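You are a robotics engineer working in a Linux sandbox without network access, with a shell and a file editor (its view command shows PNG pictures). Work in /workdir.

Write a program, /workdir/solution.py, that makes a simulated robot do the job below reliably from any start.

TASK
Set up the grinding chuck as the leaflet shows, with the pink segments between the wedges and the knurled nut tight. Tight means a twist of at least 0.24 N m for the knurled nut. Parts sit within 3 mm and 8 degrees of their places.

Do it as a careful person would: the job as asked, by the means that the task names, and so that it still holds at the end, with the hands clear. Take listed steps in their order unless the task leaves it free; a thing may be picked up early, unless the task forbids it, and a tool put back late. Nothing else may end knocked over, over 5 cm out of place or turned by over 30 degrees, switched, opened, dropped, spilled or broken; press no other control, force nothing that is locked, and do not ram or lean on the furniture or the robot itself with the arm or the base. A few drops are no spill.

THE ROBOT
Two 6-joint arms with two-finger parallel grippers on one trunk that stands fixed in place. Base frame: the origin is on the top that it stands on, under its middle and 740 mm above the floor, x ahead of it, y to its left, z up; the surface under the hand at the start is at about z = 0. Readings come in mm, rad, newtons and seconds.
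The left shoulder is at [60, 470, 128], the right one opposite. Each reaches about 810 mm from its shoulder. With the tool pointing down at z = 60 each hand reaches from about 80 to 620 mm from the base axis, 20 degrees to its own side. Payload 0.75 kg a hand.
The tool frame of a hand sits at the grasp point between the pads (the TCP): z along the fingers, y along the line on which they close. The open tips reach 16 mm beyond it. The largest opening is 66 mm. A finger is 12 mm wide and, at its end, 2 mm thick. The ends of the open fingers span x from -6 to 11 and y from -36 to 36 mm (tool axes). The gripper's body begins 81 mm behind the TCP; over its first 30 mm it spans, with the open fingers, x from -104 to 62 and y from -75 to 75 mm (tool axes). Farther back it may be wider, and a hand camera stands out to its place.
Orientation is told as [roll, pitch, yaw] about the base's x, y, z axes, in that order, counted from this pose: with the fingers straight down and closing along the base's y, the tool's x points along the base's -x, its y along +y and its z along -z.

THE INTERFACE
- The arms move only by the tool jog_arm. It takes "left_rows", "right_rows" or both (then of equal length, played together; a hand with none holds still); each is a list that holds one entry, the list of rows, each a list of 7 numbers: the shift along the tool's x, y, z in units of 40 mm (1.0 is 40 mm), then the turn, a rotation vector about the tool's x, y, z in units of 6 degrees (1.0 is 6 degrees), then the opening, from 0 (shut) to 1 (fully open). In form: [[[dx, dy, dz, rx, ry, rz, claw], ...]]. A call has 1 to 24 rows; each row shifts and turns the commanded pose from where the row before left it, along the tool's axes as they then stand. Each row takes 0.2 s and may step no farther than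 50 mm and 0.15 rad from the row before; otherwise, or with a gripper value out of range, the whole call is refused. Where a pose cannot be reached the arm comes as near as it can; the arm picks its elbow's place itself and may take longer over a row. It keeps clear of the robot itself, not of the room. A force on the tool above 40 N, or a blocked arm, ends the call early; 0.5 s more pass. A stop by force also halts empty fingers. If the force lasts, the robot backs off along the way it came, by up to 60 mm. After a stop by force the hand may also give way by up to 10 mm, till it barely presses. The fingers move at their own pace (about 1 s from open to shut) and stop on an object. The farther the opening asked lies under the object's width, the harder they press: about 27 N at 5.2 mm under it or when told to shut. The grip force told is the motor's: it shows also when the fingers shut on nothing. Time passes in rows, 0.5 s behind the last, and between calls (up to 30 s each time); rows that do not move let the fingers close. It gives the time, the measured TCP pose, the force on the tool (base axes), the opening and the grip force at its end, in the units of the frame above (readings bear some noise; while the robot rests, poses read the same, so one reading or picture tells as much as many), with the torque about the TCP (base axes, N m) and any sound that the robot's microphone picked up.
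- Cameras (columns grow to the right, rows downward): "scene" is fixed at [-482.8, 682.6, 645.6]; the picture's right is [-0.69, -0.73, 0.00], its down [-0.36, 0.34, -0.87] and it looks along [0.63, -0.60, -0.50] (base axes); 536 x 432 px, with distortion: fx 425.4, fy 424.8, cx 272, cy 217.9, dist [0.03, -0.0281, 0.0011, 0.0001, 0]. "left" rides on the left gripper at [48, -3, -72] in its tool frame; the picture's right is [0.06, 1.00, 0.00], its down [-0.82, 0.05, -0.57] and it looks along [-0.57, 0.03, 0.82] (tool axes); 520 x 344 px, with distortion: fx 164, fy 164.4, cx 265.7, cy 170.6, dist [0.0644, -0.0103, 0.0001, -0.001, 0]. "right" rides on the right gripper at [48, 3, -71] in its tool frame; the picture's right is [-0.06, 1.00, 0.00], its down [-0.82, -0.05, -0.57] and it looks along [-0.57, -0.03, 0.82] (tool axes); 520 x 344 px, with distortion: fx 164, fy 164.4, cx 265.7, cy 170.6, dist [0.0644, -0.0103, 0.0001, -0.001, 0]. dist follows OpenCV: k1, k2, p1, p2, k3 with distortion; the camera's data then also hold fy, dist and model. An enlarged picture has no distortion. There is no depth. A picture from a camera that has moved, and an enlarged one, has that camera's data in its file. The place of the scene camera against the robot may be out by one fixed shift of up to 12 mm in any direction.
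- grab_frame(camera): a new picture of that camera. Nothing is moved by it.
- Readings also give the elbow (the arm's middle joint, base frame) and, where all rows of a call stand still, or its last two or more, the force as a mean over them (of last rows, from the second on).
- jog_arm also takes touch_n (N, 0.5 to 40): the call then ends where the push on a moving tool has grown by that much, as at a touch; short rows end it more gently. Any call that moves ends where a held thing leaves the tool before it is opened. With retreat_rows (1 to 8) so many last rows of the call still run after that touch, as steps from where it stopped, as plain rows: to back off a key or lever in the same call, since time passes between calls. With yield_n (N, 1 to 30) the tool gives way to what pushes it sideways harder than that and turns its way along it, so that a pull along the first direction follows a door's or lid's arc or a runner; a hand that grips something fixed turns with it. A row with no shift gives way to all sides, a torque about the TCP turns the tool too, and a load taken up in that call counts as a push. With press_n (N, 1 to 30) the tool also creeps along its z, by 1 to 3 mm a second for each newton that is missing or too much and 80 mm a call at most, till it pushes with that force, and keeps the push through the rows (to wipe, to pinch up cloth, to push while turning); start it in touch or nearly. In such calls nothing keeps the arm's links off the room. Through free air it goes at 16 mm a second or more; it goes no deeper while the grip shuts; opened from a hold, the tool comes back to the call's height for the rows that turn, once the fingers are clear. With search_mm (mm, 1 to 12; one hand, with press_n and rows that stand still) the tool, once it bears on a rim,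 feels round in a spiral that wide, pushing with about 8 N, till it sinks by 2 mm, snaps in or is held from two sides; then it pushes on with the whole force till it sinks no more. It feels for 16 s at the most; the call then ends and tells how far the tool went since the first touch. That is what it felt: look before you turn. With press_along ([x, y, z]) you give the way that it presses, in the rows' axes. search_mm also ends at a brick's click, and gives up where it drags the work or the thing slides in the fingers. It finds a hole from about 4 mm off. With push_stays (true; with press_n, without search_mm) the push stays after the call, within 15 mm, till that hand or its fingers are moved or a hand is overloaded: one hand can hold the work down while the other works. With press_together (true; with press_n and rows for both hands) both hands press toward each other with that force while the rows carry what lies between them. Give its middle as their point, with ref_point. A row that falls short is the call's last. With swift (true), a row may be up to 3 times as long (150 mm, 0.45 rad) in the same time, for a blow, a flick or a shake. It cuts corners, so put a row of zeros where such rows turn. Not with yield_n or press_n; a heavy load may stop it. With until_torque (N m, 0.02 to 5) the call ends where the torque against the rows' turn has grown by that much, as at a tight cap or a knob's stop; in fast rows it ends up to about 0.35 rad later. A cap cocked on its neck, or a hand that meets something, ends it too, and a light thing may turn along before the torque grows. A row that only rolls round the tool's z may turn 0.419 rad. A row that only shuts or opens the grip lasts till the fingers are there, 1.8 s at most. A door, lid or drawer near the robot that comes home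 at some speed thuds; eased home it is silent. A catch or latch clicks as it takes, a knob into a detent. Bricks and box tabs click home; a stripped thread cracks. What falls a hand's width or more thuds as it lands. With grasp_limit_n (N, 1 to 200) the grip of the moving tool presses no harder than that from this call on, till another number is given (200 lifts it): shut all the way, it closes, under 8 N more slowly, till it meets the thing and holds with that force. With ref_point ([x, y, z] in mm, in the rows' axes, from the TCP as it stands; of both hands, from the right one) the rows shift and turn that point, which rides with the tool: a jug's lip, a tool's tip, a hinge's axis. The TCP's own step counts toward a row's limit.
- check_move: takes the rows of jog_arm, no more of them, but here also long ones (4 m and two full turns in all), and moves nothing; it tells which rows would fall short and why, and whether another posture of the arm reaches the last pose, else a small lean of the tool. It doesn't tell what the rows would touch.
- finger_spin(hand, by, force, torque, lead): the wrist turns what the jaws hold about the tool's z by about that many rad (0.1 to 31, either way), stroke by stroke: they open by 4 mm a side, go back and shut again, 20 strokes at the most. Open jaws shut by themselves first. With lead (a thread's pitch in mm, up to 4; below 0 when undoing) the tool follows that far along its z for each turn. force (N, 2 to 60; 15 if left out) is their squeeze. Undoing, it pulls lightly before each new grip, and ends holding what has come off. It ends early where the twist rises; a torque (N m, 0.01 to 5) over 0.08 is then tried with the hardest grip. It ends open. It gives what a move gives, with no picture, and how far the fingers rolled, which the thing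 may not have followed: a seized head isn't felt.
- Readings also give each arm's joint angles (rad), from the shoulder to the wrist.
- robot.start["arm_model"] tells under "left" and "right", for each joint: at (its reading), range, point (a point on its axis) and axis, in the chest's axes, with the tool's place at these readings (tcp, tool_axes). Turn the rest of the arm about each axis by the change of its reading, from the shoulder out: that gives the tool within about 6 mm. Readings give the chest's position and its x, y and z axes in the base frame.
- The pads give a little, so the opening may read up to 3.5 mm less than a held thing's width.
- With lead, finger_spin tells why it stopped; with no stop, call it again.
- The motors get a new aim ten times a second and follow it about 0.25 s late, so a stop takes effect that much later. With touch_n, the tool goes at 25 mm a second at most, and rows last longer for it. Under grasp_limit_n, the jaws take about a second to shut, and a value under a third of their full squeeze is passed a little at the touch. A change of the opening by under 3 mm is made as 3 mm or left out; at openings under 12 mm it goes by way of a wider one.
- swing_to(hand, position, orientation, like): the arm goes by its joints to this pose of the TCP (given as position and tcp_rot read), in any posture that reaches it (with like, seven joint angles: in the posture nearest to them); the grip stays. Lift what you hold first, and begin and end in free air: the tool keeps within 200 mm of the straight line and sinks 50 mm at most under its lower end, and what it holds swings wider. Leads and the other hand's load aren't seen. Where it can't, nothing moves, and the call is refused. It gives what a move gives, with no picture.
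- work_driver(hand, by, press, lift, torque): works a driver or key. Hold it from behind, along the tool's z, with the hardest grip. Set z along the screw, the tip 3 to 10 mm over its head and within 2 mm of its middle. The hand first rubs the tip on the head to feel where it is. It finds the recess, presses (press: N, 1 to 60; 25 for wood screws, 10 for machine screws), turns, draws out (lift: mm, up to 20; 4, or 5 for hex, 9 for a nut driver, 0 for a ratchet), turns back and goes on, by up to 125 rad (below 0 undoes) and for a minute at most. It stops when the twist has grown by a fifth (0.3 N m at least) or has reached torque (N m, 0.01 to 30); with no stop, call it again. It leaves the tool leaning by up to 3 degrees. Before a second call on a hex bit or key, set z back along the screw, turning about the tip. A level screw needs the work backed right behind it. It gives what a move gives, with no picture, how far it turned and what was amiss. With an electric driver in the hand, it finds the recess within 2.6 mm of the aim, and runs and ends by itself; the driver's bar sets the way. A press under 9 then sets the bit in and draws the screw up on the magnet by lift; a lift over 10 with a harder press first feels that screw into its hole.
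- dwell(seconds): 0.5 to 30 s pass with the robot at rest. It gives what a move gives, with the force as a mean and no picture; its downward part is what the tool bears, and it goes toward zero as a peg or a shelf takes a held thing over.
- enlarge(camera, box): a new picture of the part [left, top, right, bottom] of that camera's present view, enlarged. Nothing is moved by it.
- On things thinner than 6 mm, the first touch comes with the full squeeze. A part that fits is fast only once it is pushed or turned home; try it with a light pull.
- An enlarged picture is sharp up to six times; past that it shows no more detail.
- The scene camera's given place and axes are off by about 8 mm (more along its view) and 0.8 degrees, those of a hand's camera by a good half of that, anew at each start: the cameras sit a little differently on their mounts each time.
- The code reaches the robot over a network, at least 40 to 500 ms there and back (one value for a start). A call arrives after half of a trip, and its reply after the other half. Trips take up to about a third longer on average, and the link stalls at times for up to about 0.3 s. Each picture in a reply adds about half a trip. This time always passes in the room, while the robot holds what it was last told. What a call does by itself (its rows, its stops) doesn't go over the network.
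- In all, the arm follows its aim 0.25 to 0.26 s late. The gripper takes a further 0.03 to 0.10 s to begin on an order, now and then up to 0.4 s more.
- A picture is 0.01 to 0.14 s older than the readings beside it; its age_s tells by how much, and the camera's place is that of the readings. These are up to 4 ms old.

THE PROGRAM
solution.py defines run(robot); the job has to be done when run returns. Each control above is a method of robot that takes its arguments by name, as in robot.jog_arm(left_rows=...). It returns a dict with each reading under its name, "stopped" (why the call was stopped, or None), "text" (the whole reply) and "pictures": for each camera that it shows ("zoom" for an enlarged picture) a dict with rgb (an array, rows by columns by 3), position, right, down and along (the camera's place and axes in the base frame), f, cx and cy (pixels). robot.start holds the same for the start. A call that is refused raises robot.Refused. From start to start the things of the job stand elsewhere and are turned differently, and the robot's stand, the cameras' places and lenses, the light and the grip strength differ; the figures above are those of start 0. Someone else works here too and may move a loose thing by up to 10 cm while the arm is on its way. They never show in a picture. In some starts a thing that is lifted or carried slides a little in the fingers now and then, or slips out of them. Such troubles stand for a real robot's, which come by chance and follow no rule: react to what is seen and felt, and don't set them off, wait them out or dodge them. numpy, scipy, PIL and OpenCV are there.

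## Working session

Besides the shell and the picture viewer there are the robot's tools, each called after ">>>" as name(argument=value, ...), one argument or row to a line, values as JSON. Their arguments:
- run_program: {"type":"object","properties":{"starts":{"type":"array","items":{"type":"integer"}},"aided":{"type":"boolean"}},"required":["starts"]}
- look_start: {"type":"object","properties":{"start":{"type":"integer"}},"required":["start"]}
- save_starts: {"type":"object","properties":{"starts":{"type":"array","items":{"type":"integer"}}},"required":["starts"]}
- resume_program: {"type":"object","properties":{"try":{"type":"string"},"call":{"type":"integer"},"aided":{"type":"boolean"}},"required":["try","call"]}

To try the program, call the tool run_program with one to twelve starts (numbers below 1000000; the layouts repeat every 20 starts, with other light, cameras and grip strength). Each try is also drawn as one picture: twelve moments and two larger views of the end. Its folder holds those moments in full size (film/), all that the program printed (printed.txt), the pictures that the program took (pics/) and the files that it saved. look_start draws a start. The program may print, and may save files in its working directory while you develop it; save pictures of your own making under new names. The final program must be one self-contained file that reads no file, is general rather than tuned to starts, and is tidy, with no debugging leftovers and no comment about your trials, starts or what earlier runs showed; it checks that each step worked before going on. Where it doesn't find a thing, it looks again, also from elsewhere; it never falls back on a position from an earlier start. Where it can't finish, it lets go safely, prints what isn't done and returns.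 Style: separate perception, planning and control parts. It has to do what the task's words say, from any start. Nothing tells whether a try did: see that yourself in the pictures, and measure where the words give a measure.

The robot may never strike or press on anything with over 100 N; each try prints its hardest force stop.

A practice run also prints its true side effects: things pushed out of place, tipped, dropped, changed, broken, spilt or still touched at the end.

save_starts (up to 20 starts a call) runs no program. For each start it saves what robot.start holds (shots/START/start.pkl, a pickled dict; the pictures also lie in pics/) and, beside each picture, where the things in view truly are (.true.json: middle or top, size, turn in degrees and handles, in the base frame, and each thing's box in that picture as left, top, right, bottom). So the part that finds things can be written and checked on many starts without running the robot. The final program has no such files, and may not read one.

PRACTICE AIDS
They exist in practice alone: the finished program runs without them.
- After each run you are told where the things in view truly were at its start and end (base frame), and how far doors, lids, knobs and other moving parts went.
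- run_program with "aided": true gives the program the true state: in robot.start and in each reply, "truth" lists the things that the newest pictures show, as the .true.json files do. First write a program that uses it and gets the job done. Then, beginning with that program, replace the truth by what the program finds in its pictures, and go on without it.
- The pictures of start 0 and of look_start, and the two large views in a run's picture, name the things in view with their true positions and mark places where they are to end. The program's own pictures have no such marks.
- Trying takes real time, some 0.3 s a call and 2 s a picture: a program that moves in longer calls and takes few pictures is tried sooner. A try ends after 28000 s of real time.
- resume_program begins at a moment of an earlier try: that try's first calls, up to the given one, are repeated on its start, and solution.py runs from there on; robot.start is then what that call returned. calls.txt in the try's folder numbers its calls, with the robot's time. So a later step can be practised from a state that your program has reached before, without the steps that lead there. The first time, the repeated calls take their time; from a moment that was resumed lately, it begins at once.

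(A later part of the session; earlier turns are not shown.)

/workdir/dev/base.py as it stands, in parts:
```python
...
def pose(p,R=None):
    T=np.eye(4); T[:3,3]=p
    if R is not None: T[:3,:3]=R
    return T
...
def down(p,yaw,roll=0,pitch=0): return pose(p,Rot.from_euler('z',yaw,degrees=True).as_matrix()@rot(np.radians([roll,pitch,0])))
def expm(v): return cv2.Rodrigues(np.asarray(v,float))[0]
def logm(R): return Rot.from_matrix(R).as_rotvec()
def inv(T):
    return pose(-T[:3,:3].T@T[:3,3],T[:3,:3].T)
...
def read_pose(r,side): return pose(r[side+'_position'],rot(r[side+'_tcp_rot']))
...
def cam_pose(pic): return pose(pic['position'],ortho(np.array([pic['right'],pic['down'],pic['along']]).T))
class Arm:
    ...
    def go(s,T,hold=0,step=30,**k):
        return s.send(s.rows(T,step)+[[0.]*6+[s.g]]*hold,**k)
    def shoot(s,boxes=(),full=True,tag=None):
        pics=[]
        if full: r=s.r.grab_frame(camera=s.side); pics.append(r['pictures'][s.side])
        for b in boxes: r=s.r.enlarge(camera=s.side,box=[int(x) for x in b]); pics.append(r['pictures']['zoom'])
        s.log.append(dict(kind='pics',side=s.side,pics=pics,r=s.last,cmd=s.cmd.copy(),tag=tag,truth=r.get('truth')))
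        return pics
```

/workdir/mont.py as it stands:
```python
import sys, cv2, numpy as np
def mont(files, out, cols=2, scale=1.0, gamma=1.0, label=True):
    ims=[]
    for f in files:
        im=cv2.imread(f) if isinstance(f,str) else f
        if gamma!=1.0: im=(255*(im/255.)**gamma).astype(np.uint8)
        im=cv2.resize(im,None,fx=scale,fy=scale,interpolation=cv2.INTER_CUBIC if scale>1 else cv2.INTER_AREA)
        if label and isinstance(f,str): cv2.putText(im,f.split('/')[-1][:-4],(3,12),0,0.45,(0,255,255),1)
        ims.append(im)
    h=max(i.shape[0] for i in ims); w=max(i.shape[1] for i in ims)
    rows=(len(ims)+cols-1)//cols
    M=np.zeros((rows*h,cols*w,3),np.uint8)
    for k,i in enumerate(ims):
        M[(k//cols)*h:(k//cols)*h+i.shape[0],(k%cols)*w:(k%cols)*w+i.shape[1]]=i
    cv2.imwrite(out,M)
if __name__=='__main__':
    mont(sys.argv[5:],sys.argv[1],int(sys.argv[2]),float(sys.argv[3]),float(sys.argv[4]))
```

View /workdir/v/a.png

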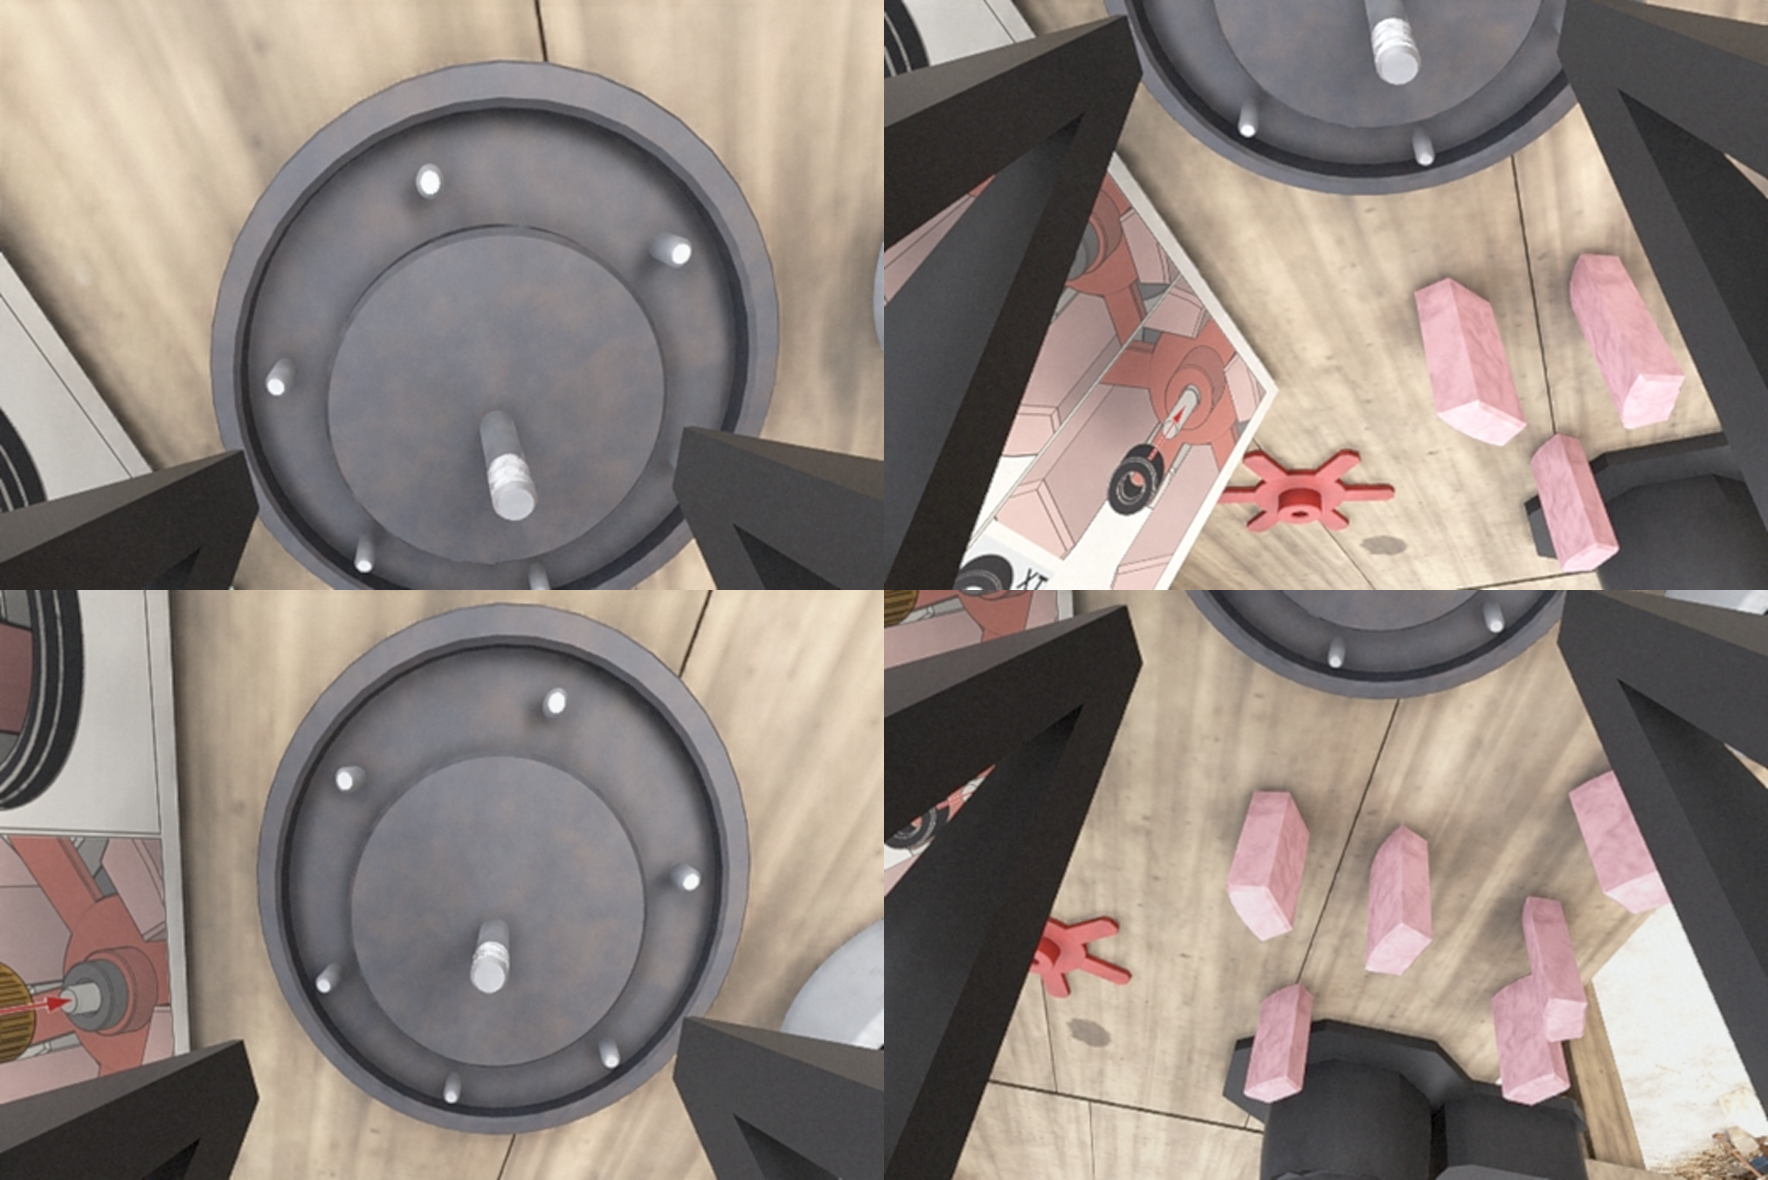

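```bash
cd /workdir; rm -rf runs/004*/pics; cat > solution.py <<'EOF'
import sys; sys.path.insert(0,'/workdir/dev')
from base import *
def proj(pic,X):
    T=inv(cam_pose(pic)); c=T[:3,:3]@np.array(X,float)+T[:3,3]
    u=c[:2]/c[2]; r2=u@u; d=pic['dist']; u=u*(1+d[0]*r2+d[1]*r2*r2)
    return u*164+[pic['cx'],pic['cy']]
def look(a,X,tag,z=3):
    pic=a.shoot(tag=tag+'_full')[0]
    u=proj(pic,X); w,h=260/z,172/z
    u=np.clip(u,[w,h],[520-w,344-h])
    boxes=[[u[0]-w,u[1]-h,u[0]+w,u[1]+h]]
    w,h=260/6,172/6
    boxes+=[[u[0]+dx-w,u[1]+dy-h,u[0]+dx+w,u[1]+dy+h] for dx,dy in[(0,-20),(0,0),(0,20)] if h<=u[1]+dy<=344-h]
    a.shoot(boxes,full=False,tag=tag)
    a.log[-1]['X']=X
def run(robot):
    LOG=[dict(kind='start',r=robot.start)]
    arms={s:Arm(robot,s,LOG) for s in ('left','right')}
    for side,sg in (('left',1),('right',-1)):
        a=arms[side]; a.go(down([230,sg*330,230],-sg*30))
    a=arms['right']
    for name,X,h in [('nut',[201,-247,8],85),('wedge',[62,-207,11],85),('washer',[210,-120,4],85)]:
        for yaw,back in [(0,0),(45,50),(90,0),(135,50),(180,20),(90,80)]:
            d=np.array([np.cos(np.radians(yaw)),np.sin(np.radians(yaw)),0])
            if name=='washer' and yaw in(180,135): continue
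            a.go(down(np.array([X[0],X[1],h])-d*back,yaw),hold=2); look(a,X,name)
    a.go(down([165,-100,130],90))
    for yaw,p in [(90,[165,-100,75]),(90,[165,-130,65]),(70,[140,-120,70]),(90,[165,-40,110])]:
        a.go(down(p,yaw),hold=2)
        for X in ([165,0,55],[165,-59,22],[165+51,-30,22],[165,59,22]): look(a,X,'chuck')
    a.go(down([165,-150,150],70)); a.go(down([230,-330,230],30))
    a=arms['left']
    for name,X,h in [('star',[279,314,8],85),('seg',[75,259,45],125)]:
        for yaw,back in [(0,0),(-45,50),(-90,0),(-135,50),(-180,20),(-90,80)]:
            d=np.array([np.cos(np.radians(yaw)),np.sin(np.radians(yaw)),0])
            a.go(down(np.array([X[0],X[1],h+(45 if back>30 and name=='star' else 0)])-d*back,yaw),hold=2); look(a,X,name,2.2)
        a.go(down([200,300,160],-60))
    for g in (1,0.7,0.5,0.3,0.15,0):
        a.g=g; r=a.go(a.cmd,hold=5); print(g,r['left_finger_gap'],r['left_grasp_force'])
        a.shoot([[173,90,347,205]],tag='fingers')
        r=robot.enlarge(camera='scene',box=[120,150,260,262]); LOG.append(dict(kind='pics',tag='scenefingers',pics=[r['pictures']['zoom']],r=a.last))
    pickle.dump(LOG,open('log.pkl','wb'))
EOF
```

```text
(no output)
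```

>>> run_program(
  starts=[0],
)

```text
start 0: the program ran to its end; ended at 122 s after 283 calls; force stops 0; side effects: none; picture: runs/005_start0/film.png
truly, at the start (base frame, mm): steel wedge middle [3.0, -108.0, 11.0], turned 8.0 degrees; grinding segment middle [169.0, 212.0, 32.0], turned -5.0 degrees; steel wedge middle [0.0, -244.0, 11.0], turned 33.0 degrees; grinding segment middle [171.0, 145.0, 32.0], turned 30.0 degrees; steel wedge middle [62.0, -207.0, 11.0], turned 2.0 degrees; grinding segment middle [14.0, 334.0, 32.0], turned -24.0 degrees; steel wedge middle [138.0, -119.0, 11.0], turned -20.0 degrees; grinding segment middle [75.0, 155.0, 32.0], turned 63.0 degrees; steel wedge middle [12.0, -163.0, 11.0], turned 6.0 degrees; grinding segment middle [6.0, 172.0, 32.0], turned -8.0 degrees; steel wedge middle [52.0, -283.0, 11.0], turned -43.0 degrees; grinding segment middle [75.0, 259.0, 32.0], turned 155.0 degrees; star clamp middle [279.0, 314.0, 8.0], turned -19.0 degrees; thick washer middle [210.0, -120.0, 4.0], turned 77.0 degrees; knurled nut middle [201.0, -247.0, 8.0], turned -118.0 degrees
truly, at the end (base frame, mm): steel wedge middle [3.0, -108.0, 11.0], turned 8.0 degrees; grinding segment middle [169.0, 212.0, 32.0], turned -5.0 degrees; steel wedge middle [0.0, -244.0, 11.0], turned 33.0 degrees; grinding segment middle [171.0, 145.0, 32.0], turned 30.0 degrees; steel wedge middle [62.0, -207.0, 11.0], turned 2.0 degrees; grinding segment middle [14.0, 334.0, 32.0], turned -24.0 degrees; steel wedge middle [138.0, -119.0, 11.0], turned -20.0 degrees; grinding segment middle [75.0, 155.0, 32.0], turned 63.0 degrees; steel wedge middle [12.0, -163.0, 11.0], turned 6.0 degrees; grinding segment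 middle [6.0, 172.0, 32.0], turned -8.0 degrees; steel wedge middle [52.0, -283.0, 11.0], turned -43.0 degrees; grinding segment middle [75.0, 259.0, 32.0], turned 155.0 degrees; star clamp middle [279.0, 314.0, 8.0], turned -19.0 degrees; thick washer middle [210.0, -120.0, 4.0], turned 77.0 degrees; knurled nut middle [201.0, -247.0, 8.0], turned -118.0 degrees; chuck body middle [165.0, 0.0, 34.0], turned -90.0 degrees
1 65.9 0.0
0.7 46.1 0.0
0.5 33.0 0.1
0.3 19.8 0.1
0.15 9.9 0.0
0 0.0 21.4
```

```bash
cd /workdir; python3 - <<'EOF'
import sys; sys.path.insert(0,'/workdir/dev')
from base import *
from mont import mont
L=pickle.load(open('runs/005_start0/log.pkl','rb'))
P=[e for e in L if e['kind']=='pics']
g=lambda tag,k=0:[e['pics'][min(k,len(e['pics'])-1)]['rgb'][...,::-1] for e in P if e['tag']==tag]
mont(g('wedge',2)+g('nut',2)[:3]+g('washer',2)[:3],'v/a.png',3,1.0,0.8)
mont(g('star')+g('seg'),'v/b.png',3,1.0,0.8)
EOF
```

```text
(no output)
```

View /workdir/v/a.png

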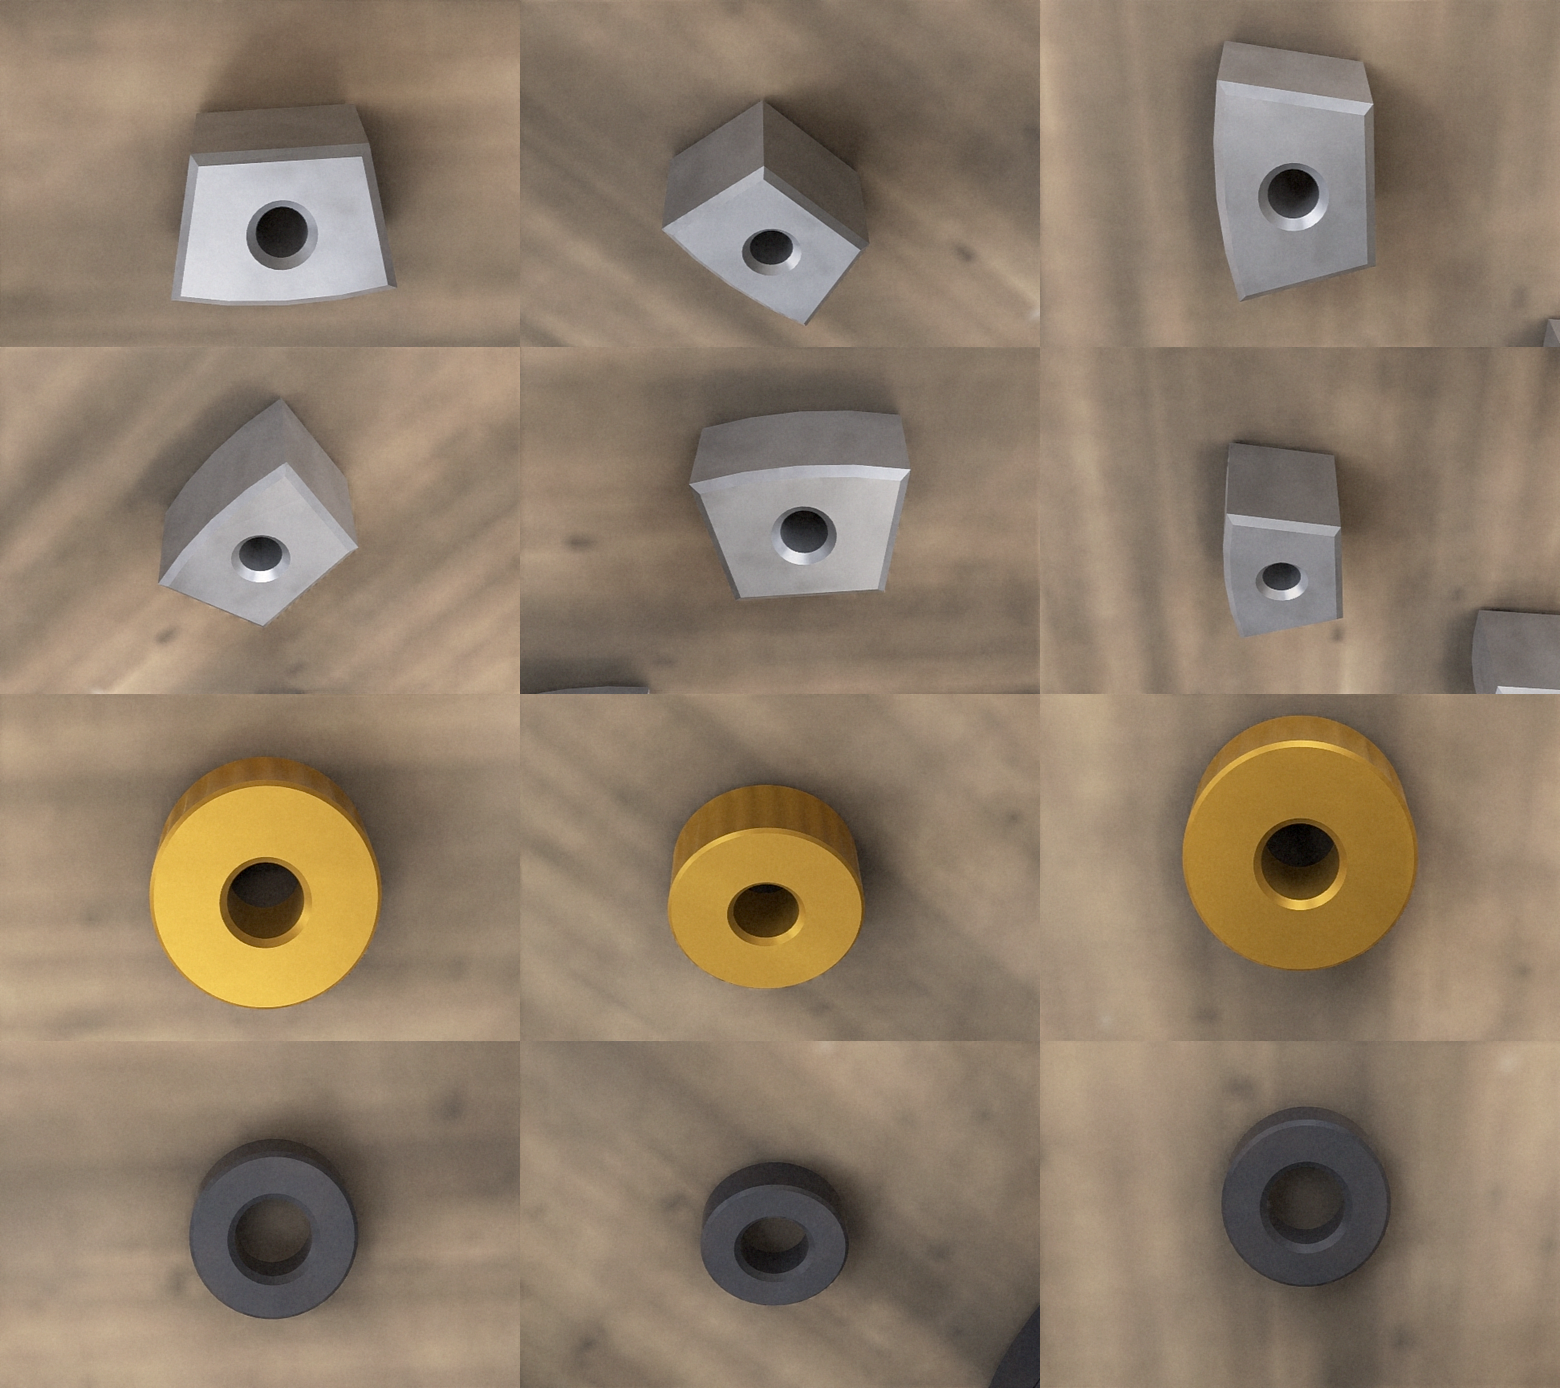

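View /workdir/v/b.png

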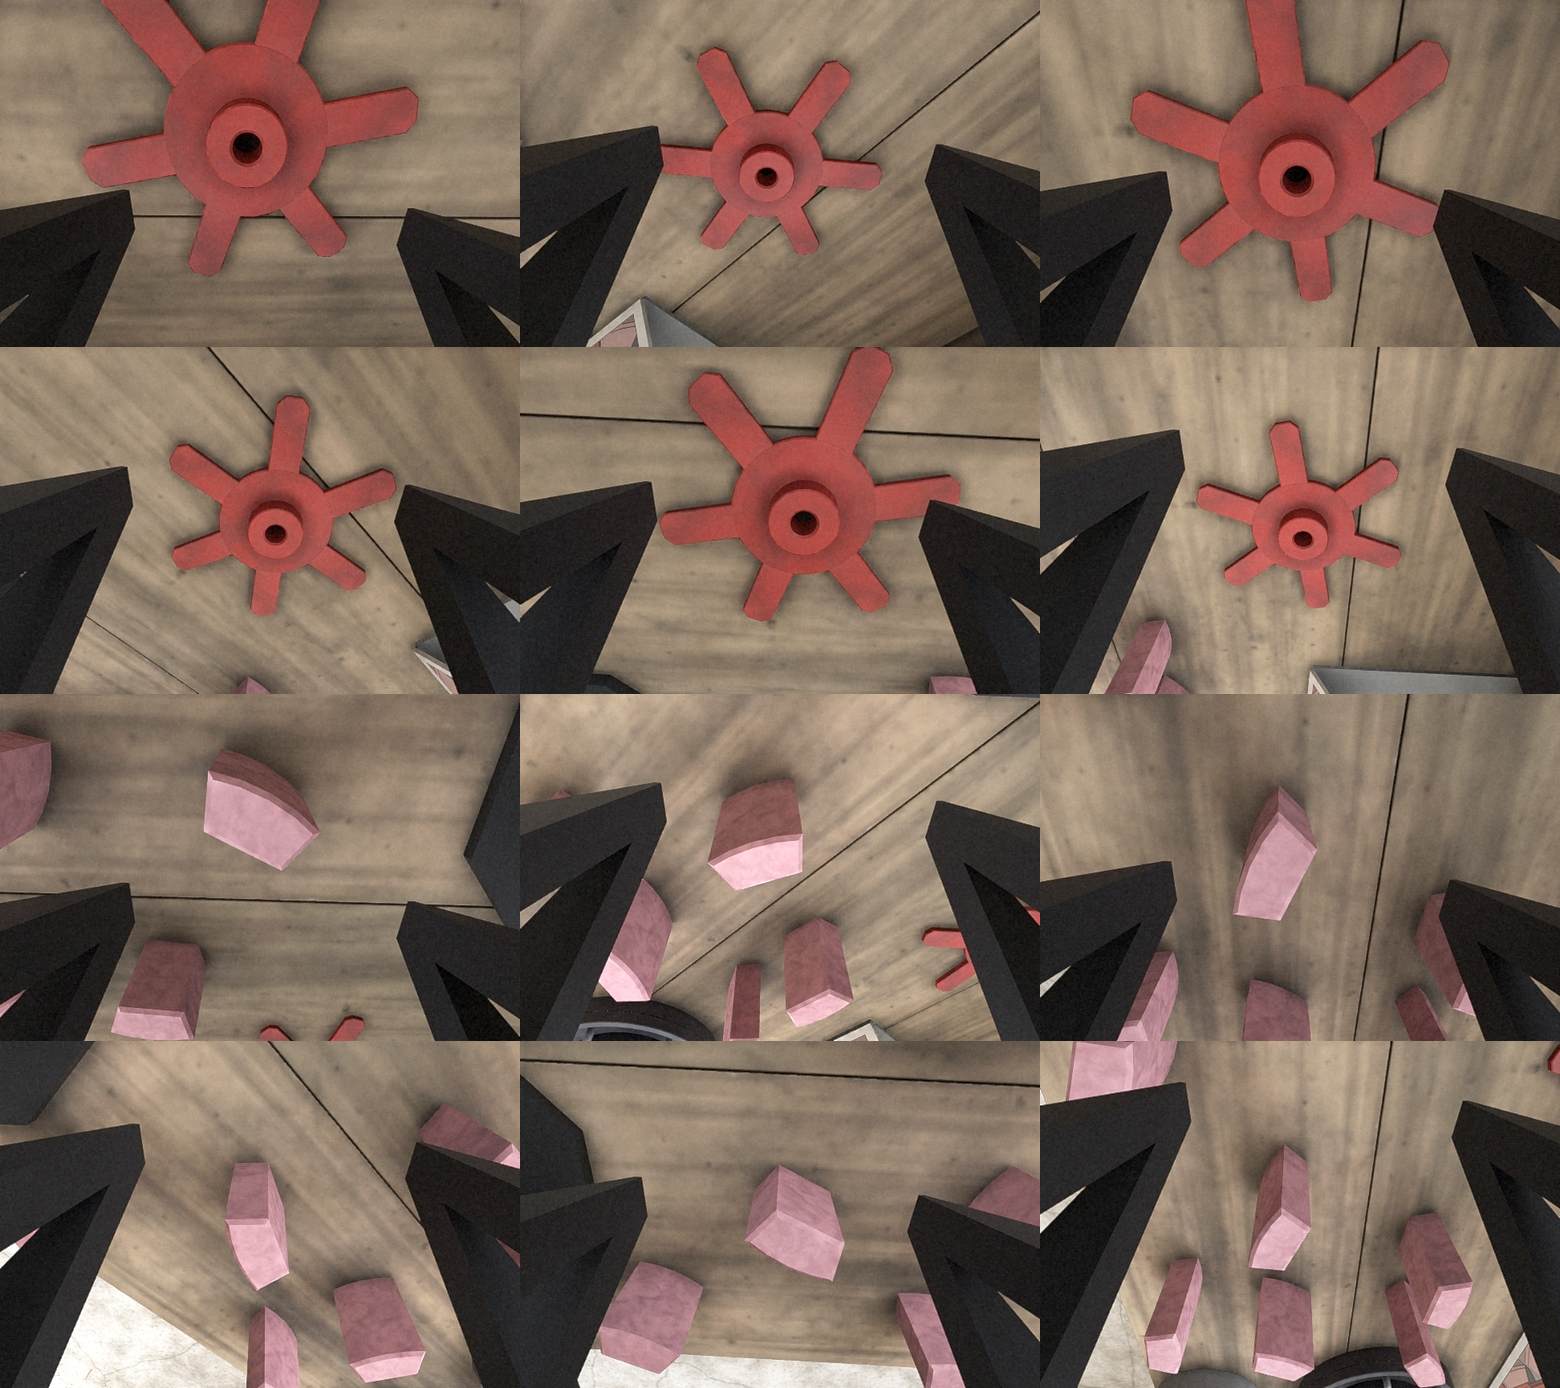

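```bash
cd /workdir; python3 - <<'EOF'
import sys; sys.path.insert(0,'/workdir/dev')
from base import *
from mont import mont
L=pickle.load(open('runs/005_start0/log.pkl','rb'))
P=[e for e in L if e['kind']=='pics']
g=lambda tag,k=0:[e['pics'][min(k,len(e['pics'])-1)]['rgb'][...,::-1] for e in P if e['tag']==tag]
c=g('chuck',2); f=g('fingers',0); f2=g('fingers',1); s=g('scenefingers')
mont([c[0],c[1],c[2],c[4],c[5],c[6], f[0],f[3],f[5],f2[2],f2[3],f2[5]],'v/a.png',3,1.0,0.6)
EOF
```

```text
(no output)
```

View /workdir/v/a.png

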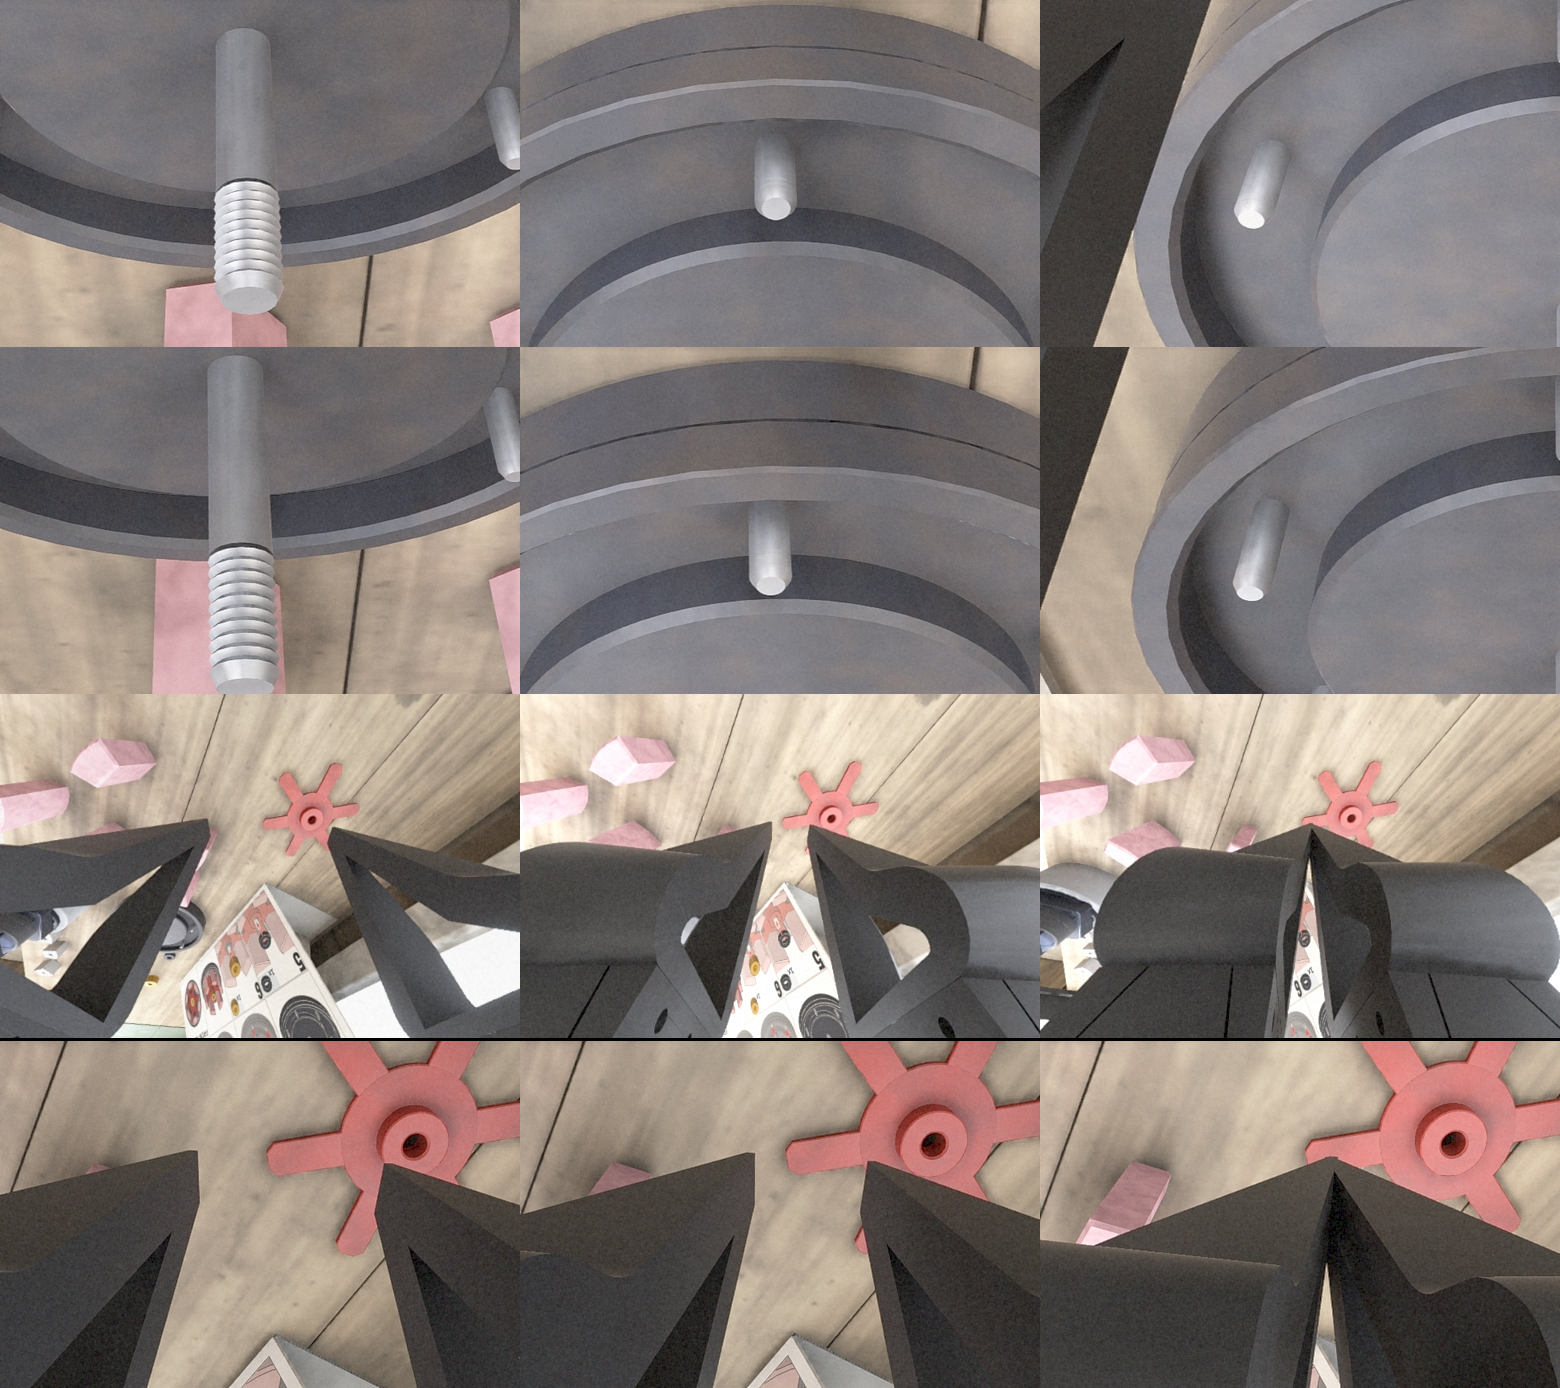

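```bash
cd /workdir; cat > dev/vis.py <<'EOF'
from base import *
from scipy.ndimage import gaussian_filter1d
def apply(T,X): return X@T[:3,:3].T+T[:3,3]
def unit(v): return v/np.maximum(np.linalg.norm(v,axis=-1,keepdims=True),1e-9)
def twist(d): return pose(d[:3],expm(d[3:]))
def untwist(T): return np.r_[T[:3,3],logm(T[:3,:3])]
def rotz(deg,p=(0,0,0)): return pose(p,expm([0,0,np.radians(deg)]))
def ring(outline,z): return np.c_[outline,np.full(len(outline),z)]
def lathe(profile,n=32,at=(0,0)):
    a=np.arange(n)*2*np.pi/n; c=np.c_[np.cos(a),np.sin(a)]
    return np.array([ring(c*r+at,z) for r,z in profile])
def inset(outline,d):
    e=unit(np.roll(outline,-1,0)-outline); n=np.c_[-e[:,1],e[:,0]]; m=np.roll(n,1,0)
    return outline+d*(n+m)/(1+(n*m).sum(1))[:,None]
def prism(outline,z0,z1,chamfer=0.,drop=None):
    mid=np.tile(outline.mean(0),(len(outline),1)); drop=chamfer if drop is None else drop
    top=[ring(outline,z1-drop),ring(inset(outline,chamfer),z1)] if chamfer else [ring(outline,z1)]
    return np.array([ring(mid,z0),ring(outline,z0)]+top+[ring(mid,z1)])
class Shape:
    def __init__(s,lofts,step,decals=()):
        V=[];F=[];E=[];N1=[];N2=[];G=[];base=0
        for g,L in enumerate(list(lofts)+list(decals)):
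            K,N=L.shape[:2]; idx=base+np.arange(K*N).reshape(K,N); nxt=np.roll(idx,-1,1); Ln=np.roll(L,-1,1)
            nrm=unit(np.cross(Ln[1:]-L[:-1],L[1:]-Ln[:-1]))
            if g<len(lofts):
                F+=[np.stack([idx[:-1],nxt[:-1],nxt[1:]],-1).reshape(-1,3),np.stack([idx[:-1],nxt[1:],idx[1:]],-1).reshape(-1,3)]
            E+=[np.stack([idx[1:-1],nxt[1:-1]],-1).reshape(-1,2),np.stack([idx[:-1],idx[1:]],-1).reshape(-1,2)]
            N1+=[nrm[:-1].reshape(-1,3),nrm.reshape(-1,3)]; N2+=[nrm[1:].reshape(-1,3),np.roll(nrm,1,1).reshape(-1,3)]
            V.append(L.reshape(-1,3)); base+=K*N
        s.V=V=np.vstack(V); F=np.vstack(F); E=np.vstack(E); N1=np.vstack(N1); N2=np.vstack(N2)
        s.F=F[np.linalg.norm(np.cross(V[F[:,1]]-V[F[:,0]],V[F[:,2]]-V[F[:,0]]),axis=1)>1e-6]
        length=np.linalg.norm(V[E[:,1]]-V[E[:,0]],axis=1); cos=(N1*N2).sum(1)
        count=np.where((length>0.2)&(cos<0.9999),np.maximum(1,np.round(length/step)),0).astype(int)
        k=np.repeat(np.arange(len(E)),count); s.frac=np.concatenate([(np.arange(c)+.5)/c for c in count if c])[:,None]
        s.E=E[k]; s.n1=N1[k]; s.n2=N2[k]; s.sharp=cos[k]<0.9; s.weight=np.minimum(1,length[k]/count[k]/step)
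        s.points=s.sample(V); s.tangent=unit(V[s.E[:,1]]-V[s.E[:,0]]); s.tris=V[s.F]
    def sample(s,V): return V[s.E[:,0]]*(1-s.frac)+V[s.E[:,1]]*s.frac
    def facing(s,eye):
        d=eye-s.points; a=(d*s.n1).sum(1)>0; b=(d*s.n2).sum(1)>0
        return np.flatnonzero((a^b)|(a&s.sharp))
def hidden(X,tris,slack=2.0):
    if not len(tris) or not len(X): return np.zeros(len(X),bool)
    a,b,c=tris[:,0],tris[:,1],tris[:,2]; M=np.stack([np.cross(b,c),np.cross(c,a),np.cross(a,b)],0)
    det=(M[0]*a).sum(1); front=det<-1e-6; M=(M[:,front]/det[front,None]).astype(np.float32)
    Y=(X*(1-slack/np.linalg.norm(X,axis=1))[:,None]).astype(np.float32)
    u,v,w=Y@M[0].T,Y@M[1].T,Y@M[2].T
    return ((u>=0)&(v>=0)&(w>=0)&(u+v+w>1)).any(1)
class View:
    def __init__(s,pic):
        s.rgb=pic['rgb']; s.f=np.array([pic['f'],pic.get('fy',pic['f'])]); s.c=np.array([pic['cx'],pic['cy']],float)+View.OFF
        s.dist=pic.get('dist'); s.size=np.array(s.rgb.shape[1::-1]); s.read=cam_pose(pic)
        l=np.log(s.rgb.astype(np.float32)+20)
        s.img=np.dstack([l.mean(2),1.2*(l[...,0]-l[...,2]),1.2*(l[...,0]+l[...,2]-2*l[...,1])/1.7]).astype(np.float32)
    OFF=-0.5
    def project(s,X):
        u=X[...,:2]/np.maximum(X[...,2:],1.)
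        if s.dist is not None:
            r2=np.minimum((u*u).sum(-1,keepdims=True),4.5); u=u*(1+s.dist[0]*r2+s.dist[1]*r2*r2)
        return u*s.f+s.c
    def inside(s,u,m=3): return ((u>m)&(u<s.size-1-m)).all(-1)
    def at(s,u):
        u=u.astype(np.float32); return cv2.remap(s.img,u[...,0],u[...,1],cv2.INTER_LINEAR,borderMode=cv2.BORDER_REPLICATE)
    def edges(s,u,t,reach,blur,keep=5):
        n=np.c_[-t[:,1],t[:,0]]; r=int(np.ceil(reach+2*blur+1)); d=np.arange(-r,r+1.)
        grid=u[:,None]+d[None,:,None]*n[:,None]
        prof=sum(s.at(grid+k*max(1,blur*0.8)*t[:,None]) for k in(-2,-1,0,1,2))/5
        g=np.linalg.norm(gaussian_filter1d(prof,blur,axis=1,order=1,mode='nearest'),axis=2)*np.sqrt(blur*blur+0.6)*2.5
        g*=s.inside(grid,1)
        a,b,c=g[:,:-2],g[:,1:-1],g[:,2:]
        peak=np.where((b>a)&(b>=c)&(a>0)&(c>0)&(np.abs(d[1:-1])<=reach),b,0)
        best=np.argsort(-peak,1)[:,:keep]; take=lambda x:np.take_along_axis(x,best,1)
        off=d[1:-1][best]+0.5*(take(a)-take(c))/np.minimum(take(a)-2*take(b)+take(c),-1e-9)*(take(peak)>0)
        return n,off,take(peak)
def measure(views,shape,T,occ,reach,blur,sel=None):
    """reach and blur in radians"""
    k=shape.facing(inv(T)[:3,3]) if sel is None else sel
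    X=apply(T,shape.points[k])
    if sel is None:
        seen=np.any([v.inside(v.project(X)) for v in views],0)&(X[:,2]>10); k,X=k[seen],X[seen]
        free=~hidden(X,np.vstack([apply(T,shape.tris),occ]) if len(occ) else apply(T,shape.tris)); k,X=k[free],X[free]
    out=[]; left=np.ones(len(k),bool)
    for v in sorted(views,key=lambda v:-v.f[0]):
        u=v.project(X); m=left&v.inside(u,4); left&=~m
        if not m.any(): continue
        tt=v.project(X[m]+0.1*shape.tangent[k[m]]@T[:3,:3].T)-u[m]
        n,off,g=v.edges(u[m],unit(tt),max(3,reach*v.f[0]),max(0.8,blur*v.f[0]))
        w=shape.weight[k[m]]*np.minimum(1,np.linalg.norm(tt,axis=1)/(0.1*v.f[0]/X[m,2])*1.3)
        out.append((v,k[m],n,(u[m]*n).sum(1)[:,None]+off,g*g/(g*g+0.06**2)*(g/(g+0.1))**0.5,w))
    return k,out
def assign(res,trust,sigma):
    p=trust*np.exp(-0.5*(res/sigma)**2); tot=p.sum(1)
    return (p*res).sum(1)/(tot+1e-12),tot/(tot+0.15),p.max(1)
def fit(views,shape,T,sig,occ=(),scales=(8,4,2,1),prior=None,iters=5):
    """scales in mrad"""
    prior=T if prior is None else prior; P=np.diag(1/np.r_[sig[:3],np.radians(sig[3:])]**2); sel=None; H=P; score=0
    for i,sc in enumerate(scales):
        sc=sc*1e-3
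        k,obs=measure(views,shape,T,occ,3.5*sc,0.35*sc)
        if not obs: return T,0,0,P
        for it in range(iters):
            H=P.copy(); b=P@untwist(inv(T)@prior); score=0; total=0
            for v,kk,n,pos,trust,w in obs:
                Xo=shape.points[kk]; X=apply(T,Xo); d=(v.project(X)*n).sum(1)
                g=np.stack([((v.project(X+0.01*T[:3,j])*n).sum(1)-d)/0.01 for j in range(3)],1); J=np.c_[g,np.cross(Xo,g)]
                sigma=max(0.7,sc*v.f[0]); r,conf,best=assign(pos-d[:,None],trust,sigma)
                W=conf*w/(2*sigma)**2; H+=(J*W[:,None]).T@J; b+=J.T@(W*r); score+=(best*w).sum(); total+=w.sum()
            T=T@twist(1.3*np.linalg.solve(H,b))
    return T,score/total,total,H
def draw(view,shape,T,occ=(),img=None,color=(0,255,0),scale=1,gamma=0.7):
    if img is None: img=cv2.resize((255*(view.rgb[...,::-1]/255.)**gamma).astype(np.uint8),None,fx=scale,fy=scale,interpolation=cv2.INTER_CUBIC)
    k,_=measure([view],shape,T,occ,0.003,0.001)
    for u in (view.project(apply(T,shape.points[k]))+0.5)*scale-0.5: cv2.circle(img,tuple(np.round(u*16).astype(int).tolist()),8,color,-1,cv2.LINE_AA,4)
    return img
def chuck_lofts(p):
    body=lathe([(0,0),(p['R'],0),(p['R'],p['zr']-p['c1']),(p['R']-p['c1'],p['zr']),(p['Ri']+p['c2'],p['zr']),(p['Ri'],p['zr']-p['c2']),(p['Ri'],p['zf']),(p['Rp'],p['zf']),(p['Rp'],p['zp']-p['c3']),(p['Rp']-p['c3'],p['zp']),(0,p['zp'])],60)
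    pins=[lathe([(p['rp'],p['zf']),(p['rp'],p['zt']-p['ct']),(p['rt'],p['zt']),(0,p['zt'])],12,p['Rc']*np.array([np.cos(a),np.sin(a)])) for a in np.radians(30+60*np.arange(6))]
    stud=lathe([(p['rs'],p['zp']),(p['rs'],p['zs']-p['cs']),(p['rst'],p['zs']),(0,p['zs'])],16)
    return [body,stud]+pins
CH=dict(R=78,zr=22,c1=1,Ri=70.5,c2=1,zf=12,Rp=48,zp=19,c3=1,rp=3,zt=28,ct=2,rt=2,Rc=59,rs=5,zs=68,cs=2,rst=4)
def finger_tris(gap,grow=0):
    out=[]
    for sg in (1,-1):
        rect=lambda x0,x1,y0,y1,z:ring(np.array([[x0,y0],[x1,y0],[x1,y1],[x0,y1]])*[1,sg]+[0,sg*gap/2],z)[::sg]
        for a,b in [((-22,22+grow,-grow,40,-62),(-7-grow,10+grow,-grow,3+grow,16+grow)),((-22,36+grow,2-grow,32,-62),(-22,30+grow,2-grow,30,-38))]:
            A,B=rect(*a),rect(*b)
            L=np.array([np.tile(A.mean(0),(4,1)),A,B,np.tile(B.mean(0),(4,1))]); out.append(Shape([L],100).tris)
    return np.vstack(out)
EOF
cat > dev/t1.py <<'EOF'
import sys,time; sys.path[:0]=['/workdir/dev','/workdir']
from vis import *
from mont import mont
np.set_printoptions(precision=2,suppress=True,linewidth=200)
L=pickle.load(open('runs/004_start0/log.pkl','rb'))
P=[e for e in L if e['kind']=='pics']
S=Shape(chuck_lofts(CH),2.5); W=pose([165,0,0]); ims=[]
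for e in P[:30:5]:
    vs=[View(p) for p in e['pics']]; T0=inv(vs[0].read)@W
    tool=inv(vs[0].read)@read_pose(e['r'],e['side']); occ=apply(tool,finger_tris(66,2))
    t=time.time()
    T,sc,n,H=fit(vs[:1],S,T0,[20,20,20,5,5,5],occ,(60,40,25,15))
    T,sc,n,H=fit(vs[1:],S,T,[20,20,20,5,5,5],occ,(12,8,5,3,2),prior=T0)
    d=untwist(inv(T0)@T); print(d[:3],np.degrees(d[3:]),sc,n,time.time()-t)
    im=draw(vs[1],S,T,occ,scale=1.5); ims.append(im)
mont(ims,'v/a.png',2)
EOF
python3 dev/t1.py
```

```text
[ 0.6  -4.24 11.15] [-0.38 -0.5  -2.2 ] 0.4367694872968926 1115.5446929931218 0.2239673137664795
[-1.96 -0.13 11.51] [-0.49 -1.08 -2.22] 0.4692572189945487 1152.4556701439365 0.19271564483642578
[ 7.09  3.01 10.96] [-0.46 -1.3  -1.91] 0.5015391700618647 964.02592012639 0.1517183780670166
[-0.14  1.03 11.27] [-0.18 -1.07 -1.84] 0.47180812051875887 1224.8460112180703 0.18253469467163086
[ 2.48 -6.02 10.96] [-0.38 -0.48 -1.82] 0.45808988697448366 1182.698053125414 0.19070100784301758
[ 4.64 -7.38 13.39] [-2.38 -0.92 -2.06] 0.4355473031917164 720.0083512516362 0.1411142349243164
```

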